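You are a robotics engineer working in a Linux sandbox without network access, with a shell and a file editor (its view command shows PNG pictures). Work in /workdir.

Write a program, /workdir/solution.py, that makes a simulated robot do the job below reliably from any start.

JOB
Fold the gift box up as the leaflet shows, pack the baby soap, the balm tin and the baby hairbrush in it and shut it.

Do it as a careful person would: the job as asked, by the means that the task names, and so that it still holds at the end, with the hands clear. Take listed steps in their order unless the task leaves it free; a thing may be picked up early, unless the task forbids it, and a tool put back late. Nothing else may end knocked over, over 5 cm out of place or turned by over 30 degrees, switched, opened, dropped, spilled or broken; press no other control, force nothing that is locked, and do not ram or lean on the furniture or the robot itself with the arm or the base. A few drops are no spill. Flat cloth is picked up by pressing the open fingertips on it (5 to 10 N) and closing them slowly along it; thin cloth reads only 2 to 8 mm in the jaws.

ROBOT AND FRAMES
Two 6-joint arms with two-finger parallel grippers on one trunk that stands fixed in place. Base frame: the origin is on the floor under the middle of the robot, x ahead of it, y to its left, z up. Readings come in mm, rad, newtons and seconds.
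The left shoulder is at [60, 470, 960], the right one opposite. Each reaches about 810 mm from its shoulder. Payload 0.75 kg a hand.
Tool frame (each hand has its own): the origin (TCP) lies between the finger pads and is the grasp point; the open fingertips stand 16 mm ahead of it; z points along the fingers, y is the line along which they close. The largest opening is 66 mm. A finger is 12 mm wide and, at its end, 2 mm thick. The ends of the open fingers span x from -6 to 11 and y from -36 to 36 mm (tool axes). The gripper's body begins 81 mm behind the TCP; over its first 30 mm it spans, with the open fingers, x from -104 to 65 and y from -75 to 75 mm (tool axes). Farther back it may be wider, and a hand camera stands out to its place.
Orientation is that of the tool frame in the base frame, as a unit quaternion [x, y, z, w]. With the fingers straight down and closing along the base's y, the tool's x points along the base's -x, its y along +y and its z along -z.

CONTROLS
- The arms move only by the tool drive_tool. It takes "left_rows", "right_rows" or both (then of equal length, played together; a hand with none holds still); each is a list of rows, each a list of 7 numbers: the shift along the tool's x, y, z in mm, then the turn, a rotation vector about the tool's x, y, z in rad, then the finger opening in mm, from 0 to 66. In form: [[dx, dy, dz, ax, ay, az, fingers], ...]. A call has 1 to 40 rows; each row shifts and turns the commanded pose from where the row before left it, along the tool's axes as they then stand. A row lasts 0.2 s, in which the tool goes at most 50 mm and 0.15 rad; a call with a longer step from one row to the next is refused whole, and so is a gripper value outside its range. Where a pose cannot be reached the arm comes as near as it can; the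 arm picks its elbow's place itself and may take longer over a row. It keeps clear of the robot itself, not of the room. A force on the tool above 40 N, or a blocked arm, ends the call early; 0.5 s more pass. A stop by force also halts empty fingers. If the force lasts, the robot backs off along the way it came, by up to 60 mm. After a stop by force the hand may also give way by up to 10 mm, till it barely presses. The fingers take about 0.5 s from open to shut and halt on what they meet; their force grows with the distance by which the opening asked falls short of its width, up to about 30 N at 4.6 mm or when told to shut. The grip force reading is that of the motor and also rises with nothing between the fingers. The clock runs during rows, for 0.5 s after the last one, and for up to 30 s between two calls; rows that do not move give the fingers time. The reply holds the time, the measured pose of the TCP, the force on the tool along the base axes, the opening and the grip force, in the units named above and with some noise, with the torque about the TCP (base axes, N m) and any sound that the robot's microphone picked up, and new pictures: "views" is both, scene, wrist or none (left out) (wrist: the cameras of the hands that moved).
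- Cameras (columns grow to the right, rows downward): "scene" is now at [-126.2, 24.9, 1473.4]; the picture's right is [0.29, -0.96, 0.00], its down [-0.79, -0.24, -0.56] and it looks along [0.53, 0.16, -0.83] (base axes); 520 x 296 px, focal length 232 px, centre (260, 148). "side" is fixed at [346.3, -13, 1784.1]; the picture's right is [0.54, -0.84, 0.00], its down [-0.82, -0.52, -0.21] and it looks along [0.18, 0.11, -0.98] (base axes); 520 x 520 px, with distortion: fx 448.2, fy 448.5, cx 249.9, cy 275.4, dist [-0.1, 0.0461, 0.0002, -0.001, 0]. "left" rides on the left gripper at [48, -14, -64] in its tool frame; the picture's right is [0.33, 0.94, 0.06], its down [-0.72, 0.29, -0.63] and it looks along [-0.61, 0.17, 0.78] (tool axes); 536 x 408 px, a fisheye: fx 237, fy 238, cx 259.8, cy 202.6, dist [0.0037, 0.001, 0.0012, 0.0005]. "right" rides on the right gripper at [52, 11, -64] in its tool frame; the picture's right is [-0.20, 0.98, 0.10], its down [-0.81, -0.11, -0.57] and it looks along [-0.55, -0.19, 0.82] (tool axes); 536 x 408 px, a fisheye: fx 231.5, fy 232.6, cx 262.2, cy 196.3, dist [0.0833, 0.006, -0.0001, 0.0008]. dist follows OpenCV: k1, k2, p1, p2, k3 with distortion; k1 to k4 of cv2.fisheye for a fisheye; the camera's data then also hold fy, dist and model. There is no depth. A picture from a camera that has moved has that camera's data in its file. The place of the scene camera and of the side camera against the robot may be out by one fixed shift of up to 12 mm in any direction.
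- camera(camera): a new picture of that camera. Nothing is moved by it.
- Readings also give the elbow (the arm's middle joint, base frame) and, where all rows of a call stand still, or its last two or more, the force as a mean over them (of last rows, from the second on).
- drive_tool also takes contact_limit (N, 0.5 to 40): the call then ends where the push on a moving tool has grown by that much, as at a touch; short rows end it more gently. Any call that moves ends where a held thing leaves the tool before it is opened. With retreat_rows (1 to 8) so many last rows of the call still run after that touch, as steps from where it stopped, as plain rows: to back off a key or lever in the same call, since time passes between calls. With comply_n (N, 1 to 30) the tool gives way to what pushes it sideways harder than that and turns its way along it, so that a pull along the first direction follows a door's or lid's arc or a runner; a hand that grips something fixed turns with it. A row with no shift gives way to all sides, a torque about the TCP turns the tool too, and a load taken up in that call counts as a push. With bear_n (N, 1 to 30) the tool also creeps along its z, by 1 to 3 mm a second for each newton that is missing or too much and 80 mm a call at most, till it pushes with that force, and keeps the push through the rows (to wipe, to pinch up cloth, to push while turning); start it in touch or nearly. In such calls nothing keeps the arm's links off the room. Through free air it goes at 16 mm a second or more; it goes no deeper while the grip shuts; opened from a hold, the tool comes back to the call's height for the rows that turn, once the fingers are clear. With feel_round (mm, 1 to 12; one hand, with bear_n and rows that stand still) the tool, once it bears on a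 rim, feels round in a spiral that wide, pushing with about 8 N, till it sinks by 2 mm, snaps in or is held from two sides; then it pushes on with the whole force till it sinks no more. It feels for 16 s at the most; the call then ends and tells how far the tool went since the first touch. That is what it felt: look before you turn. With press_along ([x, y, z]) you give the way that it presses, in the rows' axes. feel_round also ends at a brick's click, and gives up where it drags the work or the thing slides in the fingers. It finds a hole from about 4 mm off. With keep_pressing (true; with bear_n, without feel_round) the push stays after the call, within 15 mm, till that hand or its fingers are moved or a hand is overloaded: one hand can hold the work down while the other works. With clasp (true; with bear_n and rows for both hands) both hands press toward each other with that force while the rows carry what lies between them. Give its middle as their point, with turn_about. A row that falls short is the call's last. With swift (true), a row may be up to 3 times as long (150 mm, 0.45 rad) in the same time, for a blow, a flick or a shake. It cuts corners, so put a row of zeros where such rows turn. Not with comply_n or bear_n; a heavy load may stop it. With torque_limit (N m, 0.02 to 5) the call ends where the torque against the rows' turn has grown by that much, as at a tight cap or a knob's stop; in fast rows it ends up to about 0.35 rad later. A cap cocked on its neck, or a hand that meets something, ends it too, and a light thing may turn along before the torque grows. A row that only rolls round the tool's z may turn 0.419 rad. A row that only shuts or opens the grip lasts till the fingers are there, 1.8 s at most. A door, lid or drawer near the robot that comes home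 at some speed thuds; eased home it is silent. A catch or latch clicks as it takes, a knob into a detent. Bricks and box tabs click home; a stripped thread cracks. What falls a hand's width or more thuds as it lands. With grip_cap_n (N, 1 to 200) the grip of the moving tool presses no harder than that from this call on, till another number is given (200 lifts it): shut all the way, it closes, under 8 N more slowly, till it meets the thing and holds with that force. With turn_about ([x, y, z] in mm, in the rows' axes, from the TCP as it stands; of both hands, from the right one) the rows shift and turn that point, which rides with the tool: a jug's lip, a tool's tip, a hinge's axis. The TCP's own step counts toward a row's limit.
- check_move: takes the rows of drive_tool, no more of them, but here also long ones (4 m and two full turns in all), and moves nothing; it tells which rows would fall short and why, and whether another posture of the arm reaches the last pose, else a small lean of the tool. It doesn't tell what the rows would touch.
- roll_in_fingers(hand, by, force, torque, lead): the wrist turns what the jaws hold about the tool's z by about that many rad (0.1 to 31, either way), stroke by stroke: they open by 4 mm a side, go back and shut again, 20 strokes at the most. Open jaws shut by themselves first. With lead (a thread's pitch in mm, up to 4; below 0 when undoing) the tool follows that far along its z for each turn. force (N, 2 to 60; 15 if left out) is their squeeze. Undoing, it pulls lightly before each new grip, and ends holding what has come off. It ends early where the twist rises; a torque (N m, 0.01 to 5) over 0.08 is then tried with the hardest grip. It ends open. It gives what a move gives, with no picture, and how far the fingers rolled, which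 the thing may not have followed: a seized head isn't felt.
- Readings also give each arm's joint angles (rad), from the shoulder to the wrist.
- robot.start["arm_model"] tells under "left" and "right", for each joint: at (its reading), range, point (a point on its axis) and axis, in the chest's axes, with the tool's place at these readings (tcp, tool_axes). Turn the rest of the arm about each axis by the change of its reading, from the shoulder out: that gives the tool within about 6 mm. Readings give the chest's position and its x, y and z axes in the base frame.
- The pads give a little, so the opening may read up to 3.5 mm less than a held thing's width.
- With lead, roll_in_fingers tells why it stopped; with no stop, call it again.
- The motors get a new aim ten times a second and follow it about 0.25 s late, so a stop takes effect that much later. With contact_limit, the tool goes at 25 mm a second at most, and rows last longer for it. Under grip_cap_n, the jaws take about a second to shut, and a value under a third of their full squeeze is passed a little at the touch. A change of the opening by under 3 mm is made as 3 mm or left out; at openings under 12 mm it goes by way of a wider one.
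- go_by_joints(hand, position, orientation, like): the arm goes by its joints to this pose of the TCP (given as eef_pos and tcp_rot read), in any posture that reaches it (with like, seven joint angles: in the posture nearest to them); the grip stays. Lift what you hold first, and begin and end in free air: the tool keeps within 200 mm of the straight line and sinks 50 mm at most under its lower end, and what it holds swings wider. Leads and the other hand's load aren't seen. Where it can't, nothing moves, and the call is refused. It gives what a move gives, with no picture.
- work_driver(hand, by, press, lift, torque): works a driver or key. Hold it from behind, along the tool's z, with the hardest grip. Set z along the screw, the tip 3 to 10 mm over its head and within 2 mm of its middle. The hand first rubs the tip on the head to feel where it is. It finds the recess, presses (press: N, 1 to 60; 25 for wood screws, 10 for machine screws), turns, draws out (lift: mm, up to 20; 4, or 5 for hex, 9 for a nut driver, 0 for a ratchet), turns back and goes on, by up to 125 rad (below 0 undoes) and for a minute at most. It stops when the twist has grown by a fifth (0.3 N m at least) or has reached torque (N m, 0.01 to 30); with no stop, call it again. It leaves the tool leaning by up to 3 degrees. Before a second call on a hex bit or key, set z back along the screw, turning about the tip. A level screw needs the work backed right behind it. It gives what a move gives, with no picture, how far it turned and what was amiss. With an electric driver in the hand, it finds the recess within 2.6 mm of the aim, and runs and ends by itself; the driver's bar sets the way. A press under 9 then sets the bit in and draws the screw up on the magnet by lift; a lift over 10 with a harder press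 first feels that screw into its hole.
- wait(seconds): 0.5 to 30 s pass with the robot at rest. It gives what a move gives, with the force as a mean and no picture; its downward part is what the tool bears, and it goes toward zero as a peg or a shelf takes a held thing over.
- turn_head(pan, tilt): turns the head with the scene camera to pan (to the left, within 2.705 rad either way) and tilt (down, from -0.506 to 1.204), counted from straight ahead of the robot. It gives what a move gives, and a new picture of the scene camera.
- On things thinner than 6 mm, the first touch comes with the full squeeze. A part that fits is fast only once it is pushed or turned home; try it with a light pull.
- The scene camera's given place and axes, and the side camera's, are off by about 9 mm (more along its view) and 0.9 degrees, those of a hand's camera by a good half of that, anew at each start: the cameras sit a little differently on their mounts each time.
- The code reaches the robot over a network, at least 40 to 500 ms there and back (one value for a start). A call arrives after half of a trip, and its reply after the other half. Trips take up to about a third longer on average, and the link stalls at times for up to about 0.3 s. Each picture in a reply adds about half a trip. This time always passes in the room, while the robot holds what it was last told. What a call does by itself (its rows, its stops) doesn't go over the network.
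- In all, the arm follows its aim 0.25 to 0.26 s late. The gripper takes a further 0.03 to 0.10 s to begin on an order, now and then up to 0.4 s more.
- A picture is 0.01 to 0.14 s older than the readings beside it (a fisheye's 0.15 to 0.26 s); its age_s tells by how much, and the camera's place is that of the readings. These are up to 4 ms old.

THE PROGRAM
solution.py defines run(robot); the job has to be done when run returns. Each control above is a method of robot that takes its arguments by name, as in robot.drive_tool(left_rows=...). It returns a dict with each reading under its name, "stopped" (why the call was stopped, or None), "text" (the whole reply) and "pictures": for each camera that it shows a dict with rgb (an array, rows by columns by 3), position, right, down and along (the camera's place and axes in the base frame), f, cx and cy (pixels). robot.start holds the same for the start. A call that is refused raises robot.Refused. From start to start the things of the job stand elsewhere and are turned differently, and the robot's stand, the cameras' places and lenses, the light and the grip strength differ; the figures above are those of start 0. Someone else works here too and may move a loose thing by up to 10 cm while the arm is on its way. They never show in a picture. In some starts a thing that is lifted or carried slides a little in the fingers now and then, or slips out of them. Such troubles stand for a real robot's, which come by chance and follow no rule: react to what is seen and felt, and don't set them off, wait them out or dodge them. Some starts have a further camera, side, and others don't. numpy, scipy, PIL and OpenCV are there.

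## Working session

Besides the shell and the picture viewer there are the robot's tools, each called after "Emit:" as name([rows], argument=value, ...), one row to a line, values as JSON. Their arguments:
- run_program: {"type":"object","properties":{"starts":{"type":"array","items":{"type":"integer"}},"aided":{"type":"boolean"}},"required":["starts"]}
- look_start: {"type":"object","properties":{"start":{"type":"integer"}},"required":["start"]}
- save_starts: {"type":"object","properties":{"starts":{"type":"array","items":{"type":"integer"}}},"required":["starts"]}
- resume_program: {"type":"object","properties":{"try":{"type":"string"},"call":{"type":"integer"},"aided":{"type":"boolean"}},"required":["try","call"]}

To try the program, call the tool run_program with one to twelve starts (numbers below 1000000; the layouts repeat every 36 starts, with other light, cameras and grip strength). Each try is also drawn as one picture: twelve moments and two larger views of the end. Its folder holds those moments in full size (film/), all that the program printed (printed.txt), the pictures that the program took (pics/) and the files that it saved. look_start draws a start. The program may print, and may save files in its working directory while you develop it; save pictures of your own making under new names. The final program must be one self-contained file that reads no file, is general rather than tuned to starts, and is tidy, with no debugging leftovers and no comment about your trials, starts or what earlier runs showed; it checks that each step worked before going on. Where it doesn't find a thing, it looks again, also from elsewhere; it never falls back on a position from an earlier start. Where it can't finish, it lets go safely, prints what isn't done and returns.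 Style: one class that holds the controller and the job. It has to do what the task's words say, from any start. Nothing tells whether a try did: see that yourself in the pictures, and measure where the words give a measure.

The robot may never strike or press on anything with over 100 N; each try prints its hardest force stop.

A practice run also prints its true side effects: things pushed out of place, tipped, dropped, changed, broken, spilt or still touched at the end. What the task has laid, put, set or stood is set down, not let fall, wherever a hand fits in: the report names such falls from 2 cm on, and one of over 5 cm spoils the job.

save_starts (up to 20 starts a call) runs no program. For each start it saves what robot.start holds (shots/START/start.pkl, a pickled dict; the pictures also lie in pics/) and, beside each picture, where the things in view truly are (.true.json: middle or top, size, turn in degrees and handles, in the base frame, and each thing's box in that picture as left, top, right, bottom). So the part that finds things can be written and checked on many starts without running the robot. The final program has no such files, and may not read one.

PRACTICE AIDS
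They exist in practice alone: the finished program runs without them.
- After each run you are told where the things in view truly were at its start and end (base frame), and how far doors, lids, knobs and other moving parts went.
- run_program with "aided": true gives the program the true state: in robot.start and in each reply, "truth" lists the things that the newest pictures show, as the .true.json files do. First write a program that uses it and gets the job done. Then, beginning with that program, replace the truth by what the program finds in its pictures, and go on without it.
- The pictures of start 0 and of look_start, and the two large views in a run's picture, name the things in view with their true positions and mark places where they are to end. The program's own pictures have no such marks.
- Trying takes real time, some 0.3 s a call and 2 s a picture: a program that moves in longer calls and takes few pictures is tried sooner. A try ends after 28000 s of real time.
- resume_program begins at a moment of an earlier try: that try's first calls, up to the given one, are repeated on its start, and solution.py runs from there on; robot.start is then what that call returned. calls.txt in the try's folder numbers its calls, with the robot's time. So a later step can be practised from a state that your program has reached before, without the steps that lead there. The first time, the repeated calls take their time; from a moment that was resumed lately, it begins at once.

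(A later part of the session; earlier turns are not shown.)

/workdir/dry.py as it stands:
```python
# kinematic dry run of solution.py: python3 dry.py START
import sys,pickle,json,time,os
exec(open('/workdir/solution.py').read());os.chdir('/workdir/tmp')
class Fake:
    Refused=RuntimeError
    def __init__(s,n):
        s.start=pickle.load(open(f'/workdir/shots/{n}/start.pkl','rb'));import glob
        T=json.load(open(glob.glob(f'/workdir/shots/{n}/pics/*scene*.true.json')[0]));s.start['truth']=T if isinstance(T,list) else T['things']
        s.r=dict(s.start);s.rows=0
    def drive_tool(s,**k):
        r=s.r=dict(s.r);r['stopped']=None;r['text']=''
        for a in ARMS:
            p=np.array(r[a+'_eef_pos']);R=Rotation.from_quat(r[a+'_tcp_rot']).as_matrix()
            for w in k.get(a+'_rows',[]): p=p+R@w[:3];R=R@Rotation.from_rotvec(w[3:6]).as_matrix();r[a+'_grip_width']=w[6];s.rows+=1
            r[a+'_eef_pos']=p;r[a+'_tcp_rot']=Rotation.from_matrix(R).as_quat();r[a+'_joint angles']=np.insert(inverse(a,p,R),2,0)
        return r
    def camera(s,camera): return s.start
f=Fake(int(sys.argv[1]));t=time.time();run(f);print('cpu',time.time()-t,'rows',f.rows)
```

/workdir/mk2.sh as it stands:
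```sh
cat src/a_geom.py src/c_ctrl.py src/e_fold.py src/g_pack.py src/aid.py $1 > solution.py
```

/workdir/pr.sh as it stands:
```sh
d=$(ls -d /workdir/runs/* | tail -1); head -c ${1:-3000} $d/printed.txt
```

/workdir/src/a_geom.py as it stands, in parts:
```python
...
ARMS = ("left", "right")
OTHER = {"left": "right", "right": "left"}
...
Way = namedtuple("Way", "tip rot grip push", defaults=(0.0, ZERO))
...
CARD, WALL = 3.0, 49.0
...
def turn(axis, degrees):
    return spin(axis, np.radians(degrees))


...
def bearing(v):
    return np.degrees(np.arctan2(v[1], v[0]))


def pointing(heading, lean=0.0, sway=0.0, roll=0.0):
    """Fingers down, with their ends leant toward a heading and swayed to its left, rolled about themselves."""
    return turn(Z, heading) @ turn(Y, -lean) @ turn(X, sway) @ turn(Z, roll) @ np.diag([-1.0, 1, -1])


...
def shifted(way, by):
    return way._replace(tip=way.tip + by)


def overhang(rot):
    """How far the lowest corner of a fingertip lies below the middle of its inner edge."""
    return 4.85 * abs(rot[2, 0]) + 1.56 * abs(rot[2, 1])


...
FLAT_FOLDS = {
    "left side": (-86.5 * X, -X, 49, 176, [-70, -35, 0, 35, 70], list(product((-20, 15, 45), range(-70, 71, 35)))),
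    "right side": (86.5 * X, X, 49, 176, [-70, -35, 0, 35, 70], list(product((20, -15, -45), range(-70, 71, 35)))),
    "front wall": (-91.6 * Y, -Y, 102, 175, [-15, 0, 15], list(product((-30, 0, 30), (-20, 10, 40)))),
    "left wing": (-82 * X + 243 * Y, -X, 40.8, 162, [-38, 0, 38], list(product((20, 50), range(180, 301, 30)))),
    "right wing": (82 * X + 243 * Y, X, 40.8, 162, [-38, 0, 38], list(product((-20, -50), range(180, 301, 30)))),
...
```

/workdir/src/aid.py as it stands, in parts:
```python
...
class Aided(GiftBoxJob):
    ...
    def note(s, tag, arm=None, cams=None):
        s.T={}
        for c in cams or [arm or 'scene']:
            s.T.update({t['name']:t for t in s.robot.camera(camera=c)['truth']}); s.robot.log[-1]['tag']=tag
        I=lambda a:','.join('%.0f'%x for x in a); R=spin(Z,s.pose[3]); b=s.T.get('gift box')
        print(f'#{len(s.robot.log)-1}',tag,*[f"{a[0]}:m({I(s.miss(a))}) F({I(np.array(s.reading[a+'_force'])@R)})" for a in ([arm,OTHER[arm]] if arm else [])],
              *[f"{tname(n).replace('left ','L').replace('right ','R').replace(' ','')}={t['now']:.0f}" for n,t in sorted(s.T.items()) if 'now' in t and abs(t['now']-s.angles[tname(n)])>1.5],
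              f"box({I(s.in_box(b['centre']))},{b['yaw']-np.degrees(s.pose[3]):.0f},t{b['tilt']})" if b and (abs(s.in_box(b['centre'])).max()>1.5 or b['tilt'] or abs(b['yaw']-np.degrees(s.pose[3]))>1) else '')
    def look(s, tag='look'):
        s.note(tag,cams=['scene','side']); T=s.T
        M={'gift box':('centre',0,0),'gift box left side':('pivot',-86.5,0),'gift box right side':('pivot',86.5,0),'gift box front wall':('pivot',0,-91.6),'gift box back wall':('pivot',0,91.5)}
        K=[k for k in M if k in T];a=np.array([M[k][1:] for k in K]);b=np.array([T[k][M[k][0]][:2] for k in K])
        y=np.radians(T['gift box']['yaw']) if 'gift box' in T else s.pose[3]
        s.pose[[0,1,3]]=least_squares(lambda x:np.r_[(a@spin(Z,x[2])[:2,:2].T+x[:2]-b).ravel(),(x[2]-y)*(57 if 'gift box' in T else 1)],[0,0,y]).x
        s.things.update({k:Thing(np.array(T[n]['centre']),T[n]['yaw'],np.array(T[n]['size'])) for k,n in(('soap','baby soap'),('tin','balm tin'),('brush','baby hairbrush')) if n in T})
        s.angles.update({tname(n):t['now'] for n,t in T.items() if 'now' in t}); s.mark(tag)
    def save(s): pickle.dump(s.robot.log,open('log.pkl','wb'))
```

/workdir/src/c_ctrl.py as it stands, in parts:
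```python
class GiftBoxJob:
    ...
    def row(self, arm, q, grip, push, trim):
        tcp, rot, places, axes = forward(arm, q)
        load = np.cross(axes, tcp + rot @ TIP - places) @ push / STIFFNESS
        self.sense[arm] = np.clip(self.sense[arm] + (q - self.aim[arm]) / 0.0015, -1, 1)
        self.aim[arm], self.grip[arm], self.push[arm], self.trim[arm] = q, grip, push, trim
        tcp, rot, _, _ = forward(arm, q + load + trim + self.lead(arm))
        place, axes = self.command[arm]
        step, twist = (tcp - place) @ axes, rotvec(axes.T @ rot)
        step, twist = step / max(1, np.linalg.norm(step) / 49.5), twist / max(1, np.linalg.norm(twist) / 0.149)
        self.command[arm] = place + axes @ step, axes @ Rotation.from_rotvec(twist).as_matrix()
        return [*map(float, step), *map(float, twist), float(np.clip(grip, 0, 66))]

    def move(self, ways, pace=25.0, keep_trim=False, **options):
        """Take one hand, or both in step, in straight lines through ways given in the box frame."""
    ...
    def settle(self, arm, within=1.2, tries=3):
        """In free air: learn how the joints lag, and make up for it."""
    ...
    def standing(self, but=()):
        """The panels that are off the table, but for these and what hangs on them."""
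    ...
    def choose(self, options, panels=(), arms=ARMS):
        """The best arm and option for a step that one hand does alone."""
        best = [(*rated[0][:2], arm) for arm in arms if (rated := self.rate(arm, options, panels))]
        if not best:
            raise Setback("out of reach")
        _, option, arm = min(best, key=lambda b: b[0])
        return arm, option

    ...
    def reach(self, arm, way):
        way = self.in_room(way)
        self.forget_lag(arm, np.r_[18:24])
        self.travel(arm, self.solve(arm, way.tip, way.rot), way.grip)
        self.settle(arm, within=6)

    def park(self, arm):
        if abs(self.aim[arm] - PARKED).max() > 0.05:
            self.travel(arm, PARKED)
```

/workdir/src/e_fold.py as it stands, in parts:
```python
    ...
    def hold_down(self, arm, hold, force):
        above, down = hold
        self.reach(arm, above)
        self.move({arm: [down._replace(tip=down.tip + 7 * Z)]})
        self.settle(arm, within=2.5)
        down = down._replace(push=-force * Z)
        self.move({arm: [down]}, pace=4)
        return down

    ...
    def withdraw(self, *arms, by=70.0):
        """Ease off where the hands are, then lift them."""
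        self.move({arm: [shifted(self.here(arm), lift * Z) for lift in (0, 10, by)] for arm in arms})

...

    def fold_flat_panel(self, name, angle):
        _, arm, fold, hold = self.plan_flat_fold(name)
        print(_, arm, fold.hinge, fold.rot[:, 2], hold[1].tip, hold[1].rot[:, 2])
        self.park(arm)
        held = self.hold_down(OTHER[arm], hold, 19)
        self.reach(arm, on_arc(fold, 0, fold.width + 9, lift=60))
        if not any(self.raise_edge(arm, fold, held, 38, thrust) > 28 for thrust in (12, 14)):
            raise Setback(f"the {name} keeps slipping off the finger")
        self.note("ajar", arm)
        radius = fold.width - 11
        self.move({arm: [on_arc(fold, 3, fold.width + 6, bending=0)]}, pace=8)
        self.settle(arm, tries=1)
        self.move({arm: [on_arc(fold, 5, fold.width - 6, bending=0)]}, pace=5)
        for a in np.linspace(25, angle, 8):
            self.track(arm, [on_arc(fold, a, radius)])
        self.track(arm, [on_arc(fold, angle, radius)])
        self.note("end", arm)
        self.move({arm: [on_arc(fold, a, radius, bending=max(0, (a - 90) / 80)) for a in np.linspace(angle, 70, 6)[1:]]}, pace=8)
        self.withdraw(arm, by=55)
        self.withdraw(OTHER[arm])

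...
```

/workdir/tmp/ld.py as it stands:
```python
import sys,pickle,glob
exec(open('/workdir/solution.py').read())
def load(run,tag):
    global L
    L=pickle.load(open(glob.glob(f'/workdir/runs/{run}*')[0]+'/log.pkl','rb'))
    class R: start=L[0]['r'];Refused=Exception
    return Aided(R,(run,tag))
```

```bash
cd /workdir && export OMP_NUM_THREADS=1
python3 - <<'E'
p='src/e_fold.py';s=open(p).read()
s=s.replace("self.move({arm: [down._replace(tip=down.tip + 7 * Z)]})","self.move({arm: [Way(down.tip + 7 * Z, down.rot)]})")
s=s.replace('''    def fold_flat_panel(''','''    def plan_pry(self, name):
        middle, out, width, _, places, _ = FLAT_FOLDS[name]
        options = []
        for place, sway, roll in product(places, (-30, -15, 0, 15, 30), (-90, 90)):
            jaws = Jaws(middle + place * np.cross(Z, out), out, pointing(bearing(-out), 0, sway, roll))
            ways = [astride(jaws, width - 64, tilt, 64) for tilt in (-6, 18, 38)]
            options.append(((sway / 15) ** 2 + (place / 70) ** 2, [shifted(ways[0], 60 * Z), *ways], jaws))
        return self.choose(options, self.standing())

    def pry(self, name, force=20, squeeze=18):
        arm, (_, ways, jaws) = self.plan_pry(name)
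        width = FLAT_FOLDS[name][2]
        print(name, arm, jaws.crease, jaws.rot[:, 2])
        self.park(OTHER[arm])
        self.reach(arm, shifted(ways[0], 7 * jaws.out))
        self.move({arm: [shifted(ways[1], 7 * jaws.out + 9 * Z)]})
        self.settle(arm)
        low = shifted(ways[1], 3.5 * Z)._replace(push=-2 * Z)
        self.move({arm: [shifted(low, 7 * jaws.out), shifted(low, -1 * jaws.out)._replace(push=-5 * Z - 2.5 * jaws.out)]}, pace=3)
        self.note("touch", arm)
        level = astride(jaws, width - 65, -2.7, 64)._replace(push=-force * Z)
        self.move({arm: [level]}, pace=3)
        self.note("level", arm)
        self.move({arm: [level._replace(grip=width - 8)] * 3}, grip_cap_n=squeeze)
        self.note("squeeze %.1f" % self.reading[arm + "_grip_width"], arm)
        for tilt in (6, 15, 24, 38):
            opening = self.reading[arm + "_grip_width"]
            here = self.here(arm)
            heel = here.tip - opening / 2 * here.rot[:, 1] * np.sign(here.rot[:, 1] @ jaws.out)
            way = astride(jaws, (heel - jaws.crease) @ jaws.out, tilt, opening)
            self.move({arm: [way._replace(grip=width - 8, push=-force * Z)]}, pace=2)
            self.note("tilt %d %.1f" % (tilt, self.reading[arm + "_grip_width"]), arm)
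        self.move({arm: [astride(jaws, (heel - jaws.crease) @ jaws.out, 18, opening)._replace(grip=width - 8, push=-force * Z)]}, pace=4)
        self.move({arm: [self.here(arm)._replace(grip=66.0)] * 2}, grip_cap_n=200)
        self.withdraw(arm)

    def fold_flat_panel(''')
open(p,'w').write(s)
p='src/a_geom.py';s=open(p).read()
s+='''

Jaws = namedtuple("Jaws", "crease out rot")


def astride(jaws, heel, tilt, opening):
    """The way that has one finger on the card, so far out from a crease, and the other raised by a tilt."""
    raised = turn(np.cross(jaws.out, Z), tilt)
    rot = raised @ jaws.rot
    return Way(jaws.crease + heel * jaws.out + (CARD / 2 + overhang(rot)) * Z + opening / 2 * raised @ jaws.out,
               rot, opening)
'''
open(p,'w').write(s)
E
cat > x.py <<'E'
def run(robot):
    j=Aided(robot)
    try:
        j.look('0')
        for n in ('right side','left side','left wing','right wing','flap'):
            try: j.pry(n)
            except Setback as e: print(n,e); j.withdraw(*ARMS)
            j.look(n)
    finally: j.save()
E
sh mk2.sh x.py; python3 dry.py 32 | grep -v '^#'
```

```text
right side left [86.5 70.   0. ] [ 0.  0. -1.]
left side left [-86.5  35.   -0. ] [ 0.  0. -1.]
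left wing left [-82. 205.   0.] [ 0.  0. -1.]
right wing left [ 82. 243.   0.] [ 0.  0. -1.]
flap left [  0.  313.8   0. ] [ 0.  0. -1.]
cpu 0.44936656951904297 rows 465
```

Emit:
run_program(starts=[32], aided=true)

```text
start 32: the program ran to its end; ended at 179 s after 108 calls; force stops 1, the hardest at 44 N; side effects: none; picture: runs/032_start32/film.png
truly, at the start (base frame, mm): gift box middle [457.0, 95.0, 740.0], turned 14.0 degrees; baby soap middle [346.0, -157.0, 750.0], turned 79.0 degrees; gift box inside top [457.0, 97.0, 741.0], turned 14.0 degrees; balm tin middle [319.0, -75.0, 748.0], turned 162.0 degrees; baby hairbrush middle [639.0, -236.0, 748.0], turned 158.0 degrees; gift box left side middle [349.0, 68.0, 740.0], turned to 0.0 degrees (shut 90.0, open 0.0); gift box left back ear middle [322.0, 181.0, 740.0], turned to 0.0 degrees (shut 90.0, open 0.0); gift box left front ear middle [378.0, -46.0, 740.0], turned to -0.0 degrees (shut 90.0, open 0.0); gift box inner wall middle [498.0, -72.0, 740.0], turned to 0.0 degrees (shut 90.0, open 0.0); gift box back wall middle [429.0, 208.0, 740.0], turned to -0.0 degrees (shut 90.0, open 0.0); gift box front wall middle [485.0, -18.0, 740.0], turned to -0.0 degrees (shut 90.0, open 0.0); gift box wall top middle [492.0, -45.0, 740.0], turned to -0.0 degrees (shut 90.0, open 0.0); gift box right side middle [565.0, 122.0, 740.0], turned to 0.0 degrees (shut 90.0, open 0.0); gift box left lid wing middle [304.0, 294.0, 740.0], turned to 0.0 degrees (shut 90.0, open 0.0); gift box lid middle [402.0, 315.0, 740.0], turned to 0.0 degrees (shut 90.0, open 0.0); gift box right back ear middle [537.0, 234.0, 740.0], turned to 0.0 degrees (shut 90.0, open 0.0)
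truly, at the end (base frame, mm): gift box middle [436.0, 80.0, 740.0], turned 19.0 degrees; baby soap middle [346.0, -157.0, 750.0], turned 79.0 degrees; gift box inside top [435.0, 82.0, 741.0], turned 19.0 degrees; balm tin middle [319.0, -75.0, 748.0], turned 162.0 degrees; baby hairbrush middle [639.0, -236.0, 748.0], turned 158.0 degrees; gift box lid flap middle [330.0, 395.0, 745.0], turned to 16.9 degrees (shut 90.0, open 0.0); gift box lid middle [363.0, 295.0, 740.0], turned to 0.0 degrees (shut 90.0, open 0.0); gift box right lid wing middle [458.0, 331.0, 744.0], turned to 14.2 degrees (shut 90.0, open 0.0); gift box left lid wing middle [266.0, 266.0, 740.0], turned to 0.1 degrees (shut 90.0, open 0.0); gift box back wall middle [399.0, 190.0, 740.0], turned to -0.0 degrees (shut 90.0, open 0.0); gift box right back ear middle [503.0, 225.0, 746.0], turned to -0.0 degrees (shut 90.0, open 0.0); gift box left back ear middle [294.0, 154.0, 743.0], turned to 0.0 degrees (shut 90.0, open 0.0); gift box right side middle [541.0, 115.0, 746.0], turned to 14.0 degrees (shut 90.0, open 0.0); gift box left side middle [331.0, 45.0, 743.0], turned to 7.9 degrees (shut 90.0, open 0.0)
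truly, parts that move: gift box left side turns from 90 (shut) to 0 (open) degrees: 0 at the start, 0 to 19.8 on the way, 7.9 at the end; gift box left back ear turns from 90 (shut) to 0 (open) degrees: 0 at the start, 0 to 0 on the way, 0 at the end; gift box left front ear turns from 90 (shut) to 0 (open) degrees: -0 at the start, -0 to -0 on the way, 0 at the end; gift box inner wall turns from 90 (shut) to 0 (open) degrees: 0 at the start, 0 to 0 on the way, 0 at the end; gift box back wall turns from 90 (shut) to 0 (open) degrees: -0 at the start, -0 to -0 on the way, -0 at the end; gift box front wall turns from 90 (shut) to 0 (open) degrees: -0 at the start, -0 to 0.1 on the way, -0 at the end; gift box wall top turns from 90 (shut) to 0 (open) degrees: -0 at the start, -0 to -0 on the way, 0 at the end; gift box right side turns from 90 (shut) to 0 (open) degrees: 0 at the start, 0 to 40 on the way, 14 at the end
15 44.8 l:m(0,5,1) F(6,-3,13) r:m(-1,-0,2) F(2,-0,1) Rside=18 box(-7,-0,0,1,t0)
#17 tilt 24 44.8 l:m(-1,5,0) F(3,-2,14) r:m(-1,-0,2) F(1,-1,1) Rside=27 box(-7,-0,0,1,t0)
#19 tilt 38 44.8 l:m(-1,5,0) F(3,1,13) r:m(-1,-0,2) F(2,0,1) Rside=40 box(-7,-0,0,1,t0)
#24 right side Rside=14 box(-18,1,0,1,t0)
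left side left [-86.5  -0.    0. ] [ 0.  0. -1.]
#32 touch l:m(-7,0,1) F(-9,13,16) r:m(-1,-0,2) F(2,0,0) 
#34 level l:m(-7,0,1) F(-5,8,27) r:m(-1,-0,2) F(1,-1,0) 
#36 squeeze 57.0 l:m(-8,-0,1) F(-5,8,26) r:m(-1,-0,2) F(2,0,1) box(-3,-1,0,-0,t0)
#38 tilt 6 56.7 l:m(0,-0,-0) F(-2,5,24) r:m(-1,-0,2) F(1,0,1) Lside=9 box(-3,-1,0,-0,t0)
#40 tilt 15 55.9 l:m(1,-1,0) F(-3,6,24) r:m(-1,-0,2) F(1,-0,1) Lside=20 box(-3,-1,0,-0,t0)
#42 tilt 24 39.7 l:m(4,-1,-3) F(-0,1,20) r:m(-1,-0,2) F(2,-0,2) Lside=8 box(-3,-1,0,-0,t0)
#44 tilt 38 38.1 l:m(2,-1,0) F(-4,6,25) r:m(-1,-0,1) F(1,0,1) Lside=8 box(-3,-1,0,-0,t0)
#49 left side Lside=8 box(1,-2,0,1,t0)
left wing left [-82. 205.   0.] [ 0.    0.26 -0.97]
#56 touch l:m(-8,2,1) F(-13,7,18) r:m(-1,-0,1) F(1,1,-1) 
#58 level l:m(-8,1,1) F(-9,9,32) r:m(-1,-0,1) F(2,-0,1) 
left wing stopped in row 1 (left hand): the force on the tool passed its limit at 44 N (the readings are from after the stop); the commanded pose is now the measured one
#62 left wing 
right wing left [ 82. 243.   0.] [ 0.  0. -1.]
#69 touch l:m(-0,2,0) F(5,-0,2) r:m(0,0,2) F(2,0,2) 
#71 level l:m(-1,2,-1) F(3,-2,13) r:m(0,0,2) F(2,1,2) 
#73 squeeze 37.0 l:m(-0,3,0) F(4,-0,10) r:m(0,0,3) F(2,1,1) Rwing=3 box(-6,-1,0,2,t0)
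#75 tilt 6 37.0 l:m(0,3,0) F(5,-2,12) r:m(0,0,3) F(1,-0,0) Rwing=11 box(-6,-1,0,2,t0)
#77 tilt 15 37.0 l:m(-1,3,0) F(5,-2,13) r:m(0,0,3) F(1,0,2) Rwing=20 box(-6,-1,0,2,t0)
#79 tilt 24 37.0 l:m(-1,3,0) F(3,-2,14) r:m(0,0,3) F(2,-0,1) Rwing=28 box(-6,-1,0,2,t0)
#81 tilt 38 36.7 l:m(-0,2,0) F(-2,2,26) r:m(0,0,3) F(2,-0,1) Rwing=42 box(-6,-1,0,2,t0)
#86 right wing Rwing=14 box(-8,-1,0,4,t0)
flap left [ 35.  313.8   0. ] [ 0.  0. -1.]
#91 touch l:m(-0,8,-0) F(-7,10,14) r:m(0,0,3) F(1,1,2) 
#93 level l:m(1,8,-0) F(-5,7,24) r:m(0,0,3) F(1,-1,1) 
#95 squeeze 57.5 l:m(1,5,-0) F(-1,5,22) r:m(0,0,3) F(2,-0,2) 
#97 tilt 6 57.0 l:m(1,-0,-1) F(-3,2,18) r:m(0,0,3) F(1,-1,1) flap=13 
#99 tilt 15 46.4 l:m(1,5,-2) F(-4,7,21) r:m(0,0,3) F(1,-1,1) flap=22 
#101 tilt 24 38.9 l:m(1,3,-2) F(-2,3,20) r:m(-0,0,2) F(2,-1,1) flap=28 box(-0,-2,0,0,t0)
#103 tilt 38 37.8 l:m(1,-0,-1) F(-2,2,22) r:m(-0,0,2) F(-0,-0,1) flap=41 box(-0,-2,0,0,t0)
#108 flap flap=17 box(0,-7,0,0,t0)
```

```bash
cd /workdir && sh pr.sh 1500
```

```text
#2 0 
right side left [86.5 70.   0. ] [ 0.  0. -1.]
#7 touch l:m(-0,3,0) F(7,-4,3) r:m(-1,-0,2) F(2,1,2) 
#9 level l:m(-1,3,-1) F(3,-3,14) r:m(-1,-0,2) F(1,0,1) 
#11 squeeze 44.8 l:m(1,5,-0) F(3,-1,11) r:m(-1,-0,2) F(2,1,1) box(-7,-0,0,1,t0)
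#13 tilt 6 44.8 l:m(-0,4,-0) F(3,-2,15) r:m(-1,-0,2) F(2,0,1) Rside=9 box(-7,-0,0,1,t0)
#15 tilt 15 44.8 l:m(0,5,1) F(6,-3,13) r:m(-1,-0,2) F(2,-0,1) Rside=18 box(-7,-0,0,1,t0)
#17 tilt 24 44.8 l:m(-1,5,0) F(3,-2,14) r:m(-1,-0,2) F(1,-1,1) Rside=27 box(-7,-0,0,1,t0)
#19 tilt 38 44.8 l:m(-1,5,0) F(3,1,13) r:m(-1,-0,2) F(2,0,1) Rside=40 box(-7,-0,0,1,t0)
#24 right side Rside=14 box(-18,1,0,1,t0)
left side left [-86.5  -0.    0. ] [ 0.  0. -1.]
#32 touch l:m(-7,0,1) F(-9,13,16) r:m(-1,-0,2) F(2,0,0) 
#34 level l:m(-7,0,1) F(-5,8,27) r:m(-1,-0,2) F(1,-1,0) 
#36 squeeze 57.0 l:m(-8,-0,1) F(-5,8,26) r:m(-1,-0,2) F(2,0,1) box(-3,-1,0,-0,t0)
#38 tilt 6 56.7 l:m(0,-0,-0) F(-2,5,24) r:m(-1,-0,2) F(1,0,1) Lside=9 box(-3,-1,0,-0,t0)
#40 tilt 15 55.9 l:m(1,-1,0) F(-3,6,24) r:m(-1,-0,2) F(1,-0,1) Lside=20 box(-3,-1,0,-0,t0)
#42 tilt 24 39.7 l:m(4,-1,-3) F(-0,1,20) r:m(-1,-0,2) F(2,-0,2) Lside=8 box(-3,-1,0,-0,t0)
#44 tilt 38 38.1 l:m(2,-1,0) F(-4,6,25) r:m(-1,-0,1) F(1,0,1) Lside=8 box(-3,-1,0,-0,t0)
#49 left side Lside=8 box(1,-2,0,1,t0)
left wing left [-82. 205.   0.] [ 0.    0.26 -0.97]
#56 touch l:m(-8,2,1) F(-13,7,18) r:m(-1,-0,1) F(1,1,-1) 
#58 level l:m(-8,1,1) F(-9,9,32) r:m(-1,-0,1) F(2,-0,1) 
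left wing stopped in row 1 (left hand): the force
```

```bash
cd /workdir && export OMP_NUM_THREADS=1
python3 - <<'E'
p='src/e_fold.py';s=open(p).read()
a=s.index("    def pry(");b=s.index("    def fold_flat_panel(")
s=s[:a]+'''    def heel(self, arm, jaws):
        """How far out from the crease the inner finger stands."""
        here = self.here(arm)
        across = here.rot[:, 1] * np.sign(here.rot[:, 1] @ jaws.out)
        return (here.tip - self.reading[arm + "_grip_width"] / 2 * across - jaws.crease) @ jaws.out

    def pry(self, name, force=26, squeeze=17):
        arm, (_, ways, jaws) = self.plan_pry(name)
        width = FLAT_FOLDS[name][2]
        self.park(OTHER[arm])
        level = astride(jaws, width + 4 - 66, -1.8, 66)
        self.reach(arm, shifted(level, 60 * Z))
        self.move({arm: [shifted(level, 6 * Z)]})
        self.settle(arm)
        self.move({arm: [level, level._replace(push=-force * Z)]}, pace=3)
        self.note("level", arm)
        least, push = width + 1, -force * Z - 7 * jaws.out
        self.move({arm: [shifted(level, -2.5 * jaws.out)._replace(grip=least, push=-force * Z - 4 * jaws.out)] * 4}, grip_cap_n=9)
        self.note("touch %.1f" % self.reading[arm + "_grip_width"], arm)
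        for tilt, cap in ((-4.5, 9), (-4.5, squeeze), (10, squeeze), (22, squeeze), (38, squeeze), (18, squeeze)):
            way = astride(jaws, self.heel(arm, jaws), tilt, self.reading[arm + "_grip_width"])
            self.move({arm: [way._replace(grip=least, push=push)]}, pace=2, grip_cap_n=cap)
            if cap > 9: self.note("tilt %d %.1f" % (tilt, self.reading[arm + "_grip_width"]), arm)
        self.move({arm: [astride(jaws, self.heel(arm, jaws), 18, 66)]}, grip_cap_n=200)
        self.withdraw(arm)

'''+s[b:]
open(p,'w').write(s)
p='src/c_ctrl.py';s=open(p).read()
s=s.replace("        self.sense[arm] = np.clip(self.sense[arm] + (q - self.aim[arm]) / 0.0015, -1, 1)\n","        stuck = self.sense[arm] * (push[2] > -8)              # under a firm press, friction lasts only as long as motion\n        self.sense[arm] = np.clip(stuck + (q - self.aim[arm]) / 0.0015, -1, 1)\n")
open(p,'w').write(s)
p='src/aid.py';s=open(p).read()
s=s.replace("for a in ([arm,OTHER[arm]] if arm else [])]","for a in ([arm]+[OTHER[arm]]*int(s.push[OTHER[arm]].any()) if arm else [])]")
open(p,'w').write(s)
E
cat >> src/aid.py <<'E'
import builtins
_out=open('out.txt','w')
def print(*a,**k): builtins.print(*a,**k,file=_out,flush=True)
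E
cat > pr.sh <<'E'
for d in $(ls -d /workdir/runs/$(ls /workdir/runs | tail -1 | cut -c1-3)*); do echo "== $(basename $d)"; tail -c ${1:-5000} $d/out.txt; done
E
sed -i 's/^def load(run,tag):/print=builtins.print\ndef load(run,tag):/' tmp/ld.py; sed -i "s/^class Fake:/print=builtins.print\nclass Fake:/" dry.py
sh mk2.sh x.py; python3 dry.py 32 | grep -v '^#'
```

```text
cpu 0.511796236038208 rows 624
```

Emit:
run_program(starts=[32], aided=true)

```text
start 32: the program ran to its end; ended at 169 s after 110 calls; force stops 1, the hardest at 47 N; side effects: none; picture: runs/033_start32/film.png
truly, at the start (base frame, mm): gift box middle [457.0, 95.0, 740.0], turned 14.0 degrees; baby soap middle [346.0, -157.0, 750.0], turned 79.0 degrees; gift box inside top [457.0, 97.0, 741.0], turned 14.0 degrees; balm tin middle [319.0, -75.0, 748.0], turned 162.0 degrees; baby hairbrush middle [639.0, -236.0, 748.0], turned 158.0 degrees; gift box left side middle [349.0, 68.0, 740.0], turned to 0.0 degrees (shut 90.0, open 0.0); gift box left back ear middle [322.0, 181.0, 740.0], turned to 0.0 degrees (shut 90.0, open 0.0); gift box left front ear middle [378.0, -46.0, 740.0], turned to -0.0 degrees (shut 90.0, open 0.0); gift box inner wall middle [498.0, -72.0, 740.0], turned to 0.0 degrees (shut 90.0, open 0.0); gift box back wall middle [429.0, 208.0, 740.0], turned to -0.0 degrees (shut 90.0, open 0.0); gift box front wall middle [485.0, -18.0, 740.0], turned to -0.0 degrees (shut 90.0, open 0.0); gift box wall top middle [492.0, -45.0, 740.0], turned to -0.0 degrees (shut 90.0, open 0.0); gift box right side middle [565.0, 122.0, 740.0], turned to 0.0 degrees (shut 90.0, open 0.0); gift box left lid wing middle [304.0, 294.0, 740.0], turned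 to 0.0 degrees (shut 90.0, open 0.0); gift box lid middle [402.0, 315.0, 740.0], turned to 0.0 degrees (shut 90.0, open 0.0); gift box right back ear middle [537.0, 234.0, 740.0], turned to 0.0 degrees (shut 90.0, open 0.0)
truly, at the end (base frame, mm): gift box middle [450.0, 75.0, 740.0], turned 18.0 degrees; baby soap middle [346.0, -157.0, 750.0], turned 79.0 degrees; gift box inside top [449.0, 77.0, 741.0], turned 18.0 degrees; balm tin middle [319.0, -75.0, 748.0], turned 162.0 degrees; baby hairbrush middle [639.0, -236.0, 748.0], turned 158.0 degrees; gift box lid flap middle [345.0, 391.0, 744.0], turned to 11.6 degrees (shut 90.0, open 0.0); gift box lid middle [378.0, 291.0, 740.0], turned to 0.0 degrees (shut 90.0, open 0.0); gift box right lid wing middle [473.0, 326.0, 740.0], turned to 0.3 degrees (shut 90.0, open 0.0); gift box left lid wing middle [281.0, 262.0, 740.0], turned to 0.1 degrees (shut 90.0, open 0.0); gift box back wall middle [413.0, 185.0, 740.0], turned to -0.0 degrees (shut 90.0, open 0.0); gift box right back ear middle [518.0, 220.0, 740.0], turned to 0.1 degrees (shut 90.0, open 0.0); gift box left back ear middle [308.0, 150.0, 740.0], turned to 0.0 degrees (shut 90.0, open 0.0); gift box right side middle [555.0, 110.0, 740.0], turned to 0.2 degrees (shut 90.0, open 0.0); gift box left side middle [344.0, 40.0, 740.0], turned to 0.4 degrees (shut 90.0, open 0.0)
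truly, parts that move: gift box left side turns from 90 (shut) to 0 (open) degrees: 0 at the start, 0 to 12.5 on the way, 0.4 at the end; gift box left back ear turns from 90 (shut) to 0 (open) degrees: 0 at the start, 0 to 0 on the way, 0 at the end; gift box left front ear turns from 90 (shut) to 0 (open) degrees: -0 at the start, -0 to 0.1 on the way, 0.1 at the end; gift box inner wall turns from 90 (shut) to 0 (open) degrees: 0 at the start, 0 to 0 on the way, 0 at the end; gift box back wall turns from 90 (shut) to 0 (open) degrees: -0 at the start, -0.1 to 0.1 on the way, -0 at the end; gift box front wall turns from 90 (shut) to 0 (open) degrees: -0 at the start, -0 to 0.2 on the way, 0.1 at the end; gift box wall top turns from 90 (shut) to 0 (open) degrees: -0 at the start, -0 to -0 on the way, 0 at the end; gift box right side turns from 90 (shut) to 0 (open) degrees: 0 at the start, 0 to 13.1 on the way, 0.2 at the end
```

```bash
cd /workdir && sh pr.sh
```

```text
== 033_start32
#2 0 
#10 level l:m(0,-0,-0) F(3,-2,22) 
#12 touch 60.8 l:m(-1,1,-1) F(6,-1,22) 
#15 tilt -4 51.6 l:m(0,1,-0) F(7,0,21) box(-2,0,0,0,t0)
#17 tilt 10 50.5 l:m(-2,2,-1) F(5,0,30) Rside=13 box(-4,-0,0,1,t0)
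#19 tilt 22 47.5 l:m(-2,2,-1) F(5,1,28) box(-4,-0,0,1,t0)
#21 tilt 38 46.7 l:m(-1,1,-1) F(4,3,26) box(-4,-0,0,1,t0)
#23 tilt 18 47.5 l:m(-4,1,-0) F(6,2,23) box(-7,-0,0,1,t0)
#27 right side box(-9,-2,0,1,t0)
#32 level l:m(-1,-0,0) F(-1,2,24) 
#34 touch 61.8 l:m(-0,0,0) F(-6,0,28) 
#37 tilt -4 52.1 l:m(-0,-0,1) F(-9,5,33) 
#39 tilt 10 51.0 l:m(1,-1,0) F(-8,4,24) Lside=12 
#41 tilt 22 48.1 l:m(2,-1,-0) F(-8,5,25) 
#43 tilt 38 46.7 l:m(1,-1,-0) F(-9,6,26) 
#45 tilt 18 47.2 l:m(2,-2,0) F(-9,2,28) box(5,-0,0,1,t0)
#49 left side box(9,-2,0,1,t0)
#55 level l:m(-0,-1,0) F(-2,2,27) 
#57 touch 61.6 l:m(-1,-1,-0) F(-6,3,29) 
left wing stopped in row 3 (left hand): the force on the tool passed its limit at 47 N (the readings are from after the stop); the commanded pose is now the measured one
#61 left wing box(2,-1,0,-1,t0)
#69 level l:m(-1,0,-1) F(3,-1,17) 
#71 touch 61.6 l:m(-1,0,-1) F(7,-1,18) 
#74 tilt -4 43.7 l:m(1,1,-0) F(10,-2,16) box(-3,-0,0,1,t0)
#76 tilt 10 41.3 l:m(-6,2,-2) F(1,3,32) box(-6,-1,0,2,t0)
#78 tilt 22 40.0 l:m(-3,1,-1) F(4,2,21) box(-6,-2,0,3,t0)
#80 tilt 38 38.9 l:m(-2,1,-1) F(7,3,20) box(-6,-3,0,3,t0)
#82 tilt 18 39.4 l:m(-6,-0,-1) F(7,1,20) box(-12,-3,0,3,t0)
#86 right wing box(-15,-3,0,4,t0)
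#93 level l:m(1,0,-1) F(2,-0,15) 
#95 touch 61.3 l:m(-0,1,-1) F(3,2,16) 
#98 tilt -4 45.1 l:m(-0,3,-0) F(0,10,27) 
#100 tilt 10 43.7 l:m(-1,1,-1) F(0,8,20) flap=14 
#102 tilt 22 43.2 l:m(-0,-1,-1) F(-1,9,21) flap=26 
#104 tilt 38 40.2 l:m(-0,-1,-2) F(-2,7,22) flap=12 
#106 tilt 18 41.3 l:m(-0,-4,-1) F(1,5,22) flap=12 box(-2,-5,0,-1,t0)
#110 flap flap=12 box(-2,-10,0,-1,t0)
```

```bash
cd /workdir && export OMP_NUM_THREADS=1 && python3 - <<'E'
p='src/e_fold.py';s=open(p).read()
s=s.replace("((-4.5, 9), (-4.5, squeeze), (10, squeeze), (22, squeeze), (38, squeeze), (18, squeeze))","((-2.8, 9), (1, 9), (9, squeeze), (20, squeeze), (38, squeeze), (18, 9))")
s=s.replace("least, push = width + 1, -force * Z - 7 * jaws.out","least, push = width + 1, -force * Z - 5 * jaws.out").replace("squeeze=17","squeeze=16")
s=s.replace("self.move({arm: [astride(jaws, self.heel(arm, jaws), 18, 66)]}, grip_cap_n=200)","self.move({arm: [self.here(arm)._replace(grip=self.reading[arm + '_grip_width'] + 5)]}, grip_cap_n=200)")
s=s.replace('''"tilt %d %.1f" % (tilt, self.reading[arm + "_grip_width"])''','''"tilt %d %.1f %.0f" % (tilt, self.reading[arm + "_grip_width"], self.reading[arm + "_gripper_force"])''')
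open(p,'w').write(s)
E
sh mk2.sh x.py
```

```text
(no output)
```

Emit:
run_program(starts=[32], aided=true)

```text
start 32: the program ran to its end; ended at 177 s after 108 calls; force stops 0; side effects: none; picture: runs/034_start32/film.png
truly, at the start (base frame, mm): gift box middle [457.0, 95.0, 740.0], turned 14.0 degrees; baby soap middle [346.0, -157.0, 750.0], turned 79.0 degrees; gift box inside top [457.0, 97.0, 741.0], turned 14.0 degrees; balm tin middle [319.0, -75.0, 748.0], turned 162.0 degrees; baby hairbrush middle [639.0, -236.0, 748.0], turned 158.0 degrees; gift box left side middle [349.0, 68.0, 740.0], turned to 0.0 degrees (shut 90.0, open 0.0); gift box left back ear middle [322.0, 181.0, 740.0], turned to 0.0 degrees (shut 90.0, open 0.0); gift box left front ear middle [378.0, -46.0, 740.0], turned to -0.0 degrees (shut 90.0, open 0.0); gift box inner wall middle [498.0, -72.0, 740.0], turned to 0.0 degrees (shut 90.0, open 0.0); gift box back wall middle [429.0, 208.0, 740.0], turned to -0.0 degrees (shut 90.0, open 0.0); gift box front wall middle [485.0, -18.0, 740.0], turned to -0.0 degrees (shut 90.0, open 0.0); gift box wall top middle [492.0, -45.0, 740.0], turned to -0.0 degrees (shut 90.0, open 0.0); gift box right side middle [565.0, 122.0, 740.0], turned to 0.0 degrees (shut 90.0, open 0.0); gift box left lid wing middle [304.0, 294.0, 740.0], turned to 0.0 degrees (shut 90.0, open 0.0); gift box lid middle [402.0, 315.0, 740.0], turned to 0.0 degrees (shut 90.0, open 0.0); gift box right back ear middle [537.0, 234.0, 740.0], turned to 0.0 degrees (shut 90.0, open 0.0)
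truly, at the end (base frame, mm): gift box middle [460.0, 92.0, 740.0], turned 15.0 degrees; baby soap middle [346.0, -157.0, 750.0], turned 79.0 degrees; gift box inside top [459.0, 93.0, 741.0], turned 15.0 degrees; balm tin middle [319.0, -75.0, 748.0], turned 162.0 degrees; baby hairbrush middle [639.0, -236.0, 748.0], turned 158.0 degrees; gift box lid flap middle [376.0, 413.0, 747.0], turned to 22.5 degrees (shut 90.0, open 0.0); gift box lid middle [402.0, 312.0, 740.0], turned to 0.0 degrees (shut 90.0, open 0.0); gift box right lid wing middle [499.0, 340.0, 743.0], turned to 9.7 degrees (shut 90.0, open 0.0); gift box left lid wing middle [304.0, 289.0, 746.0], turned to 19.1 degrees (shut 90.0, open 0.0); gift box back wall middle [430.0, 204.0, 740.0], turned to -0.0 degrees (shut 90.0, open 0.0); gift box right back ear middle [537.0, 232.0, 744.0], turned to 0.0 degrees (shut 90.0, open 0.0); gift box left back ear middle [324.0, 176.0, 747.0], turned to 0.1 degrees (shut 90.0, open 0.0); gift box right side middle [567.0, 120.0, 744.0], turned to 10.6 degrees (shut 90.0, open 0.0); gift box left side middle [353.0, 64.0, 748.0], turned to 18.7 degrees (shut 90.0, open 0.0)
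truly, parts that move: gift box left side turns from 90 (shut) to 0 (open) degrees: 0 at the start, 0 to 26.4 on the way, 18.7 at the end; gift box left back ear turns from 90 (shut) to 0 (open) degrees: 0 at the start, 0 to 0.1 on the way, 0.1 at the end; gift box left front ear turns from 90 (shut) to 0 (open) degrees: -0 at the start, -0 to -0 on the way, 0 at the end; gift box inner wall turns from 90 (shut) to 0 (open) degrees: 0 at the start, 0 to 0 on the way, -0 at the end; gift box back wall turns from 90 (shut) to 0 (open) degrees: -0 at the start, -0.1 to 0.1 on the way, -0 at the end; gift box front wall turns from 90 (shut) to 0 (open) degrees: -0 at the start, -0 to 0.1 on the way, 0 at the end; gift box wall top turns from 90 (shut) to 0 (open) degrees: -0 at the start, -0 to -0 on the way, -0 at the end; gift box right side turns from 90 (shut) to 0 (open) degrees: 0 at the start, 0 to 28.7 on the way, 10.6 at the end
```

```bash
cd /workdir && sh pr.sh
```

```text
== 034_start32
#2 0 
#10 level l:m(-1,0,-1) F(2,-1,22) 
#12 touch 62.9 l:m(-1,-0,-1) F(7,-3,20) 
#16 tilt 9 61.8 16 l:m(-2,1,-1) F(6,-3,28) Rside=14 box(-3,1,0,1,t0)
#18 tilt 20 59.1 17 l:m(0,1,-1) F(7,-3,28) Rside=29 box(-4,1,0,1,t0)
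#20 tilt 38 47.2 0 l:m(-3,2,-3) F(1,2,23) Rside=11 box(-6,1,0,1,t0)
#25 right side Rside=11 box(-6,0,0,1,t0)
#30 level l:m(-0,-1,0) F(-1,-1,26) 
#32 touch 62.6 l:m(-0,-1,0) F(-5,-2,25) 
#36 tilt 9 57.8 17 l:m(1,-0,0) F(-6,2,24) Lside=14 
#38 tilt 20 55.6 14 l:m(-0,-1,-0) F(-6,2,27) Lside=26 
#40 tilt 38 46.7 0 l:m(2,0,-3) F(-7,2,27) Lside=19 box(5,0,0,0,t0)
#45 left side Lside=19 box(5,0,0,0,t0)
#51 level l:m(-0,1,-1) F(-2,2,26) 
#53 touch 61.6 l:m(-1,1,-0) F(-5,1,27) 
#57 tilt 9 56.4 16 l:m(0,1,-0) F(-7,3,26) Lwing=16 
#59 tilt 20 54.8 15 l:m(1,1,-1) F(-7,4,26) Lwing=31 
#61 tilt 38 38.6 0 l:m(0,2,-6) F(-8,2,18) Lwing=22 box(4,-2,0,-1,t0)
#66 left wing Lwing=19 box(7,-3,0,-1,t0)
#73 level l:m(-0,-1,-1) F(2,-1,22) 
#75 touch 61.6 l:m(0,-1,-1) F(6,-0,22) 
#79 tilt 9 59.7 16 l:m(-2,0,-2) F(6,-1,27) Rwing=16 
#81 tilt 20 43.5 0 l:m(-6,1,-4) F(-2,2,27) Rwing=10 box(-2,0,0,1,t0)
#83 tilt 38 40.2 0 l:m(-1,-0,-2) F(1,2,24) Rwing=10 box(-2,0,0,1,t0)
#88 right wing Rwing=10 box(-4,1,0,1,t0)
#93 level l:m(-1,2,-1) F(-1,2,20) 
#95 touch 60.2 l:m(-1,2,-1) F(-0,3,20) 
#99 tilt 9 59.1 16 l:m(-1,-1,-1) F(-4,6,20) flap=17 
#101 tilt 20 47.5 11 l:m(-1,2,-3) F(-1,8,18) flap=27 box(0,-3,0,0,t0)
#103 tilt 38 44.0 6 l:m(-1,1,-2) F(-3,8,22) flap=46 box(0,-3,0,0,t0)
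#108 flap flap=22 box(0,-3,0,0,t0)
```

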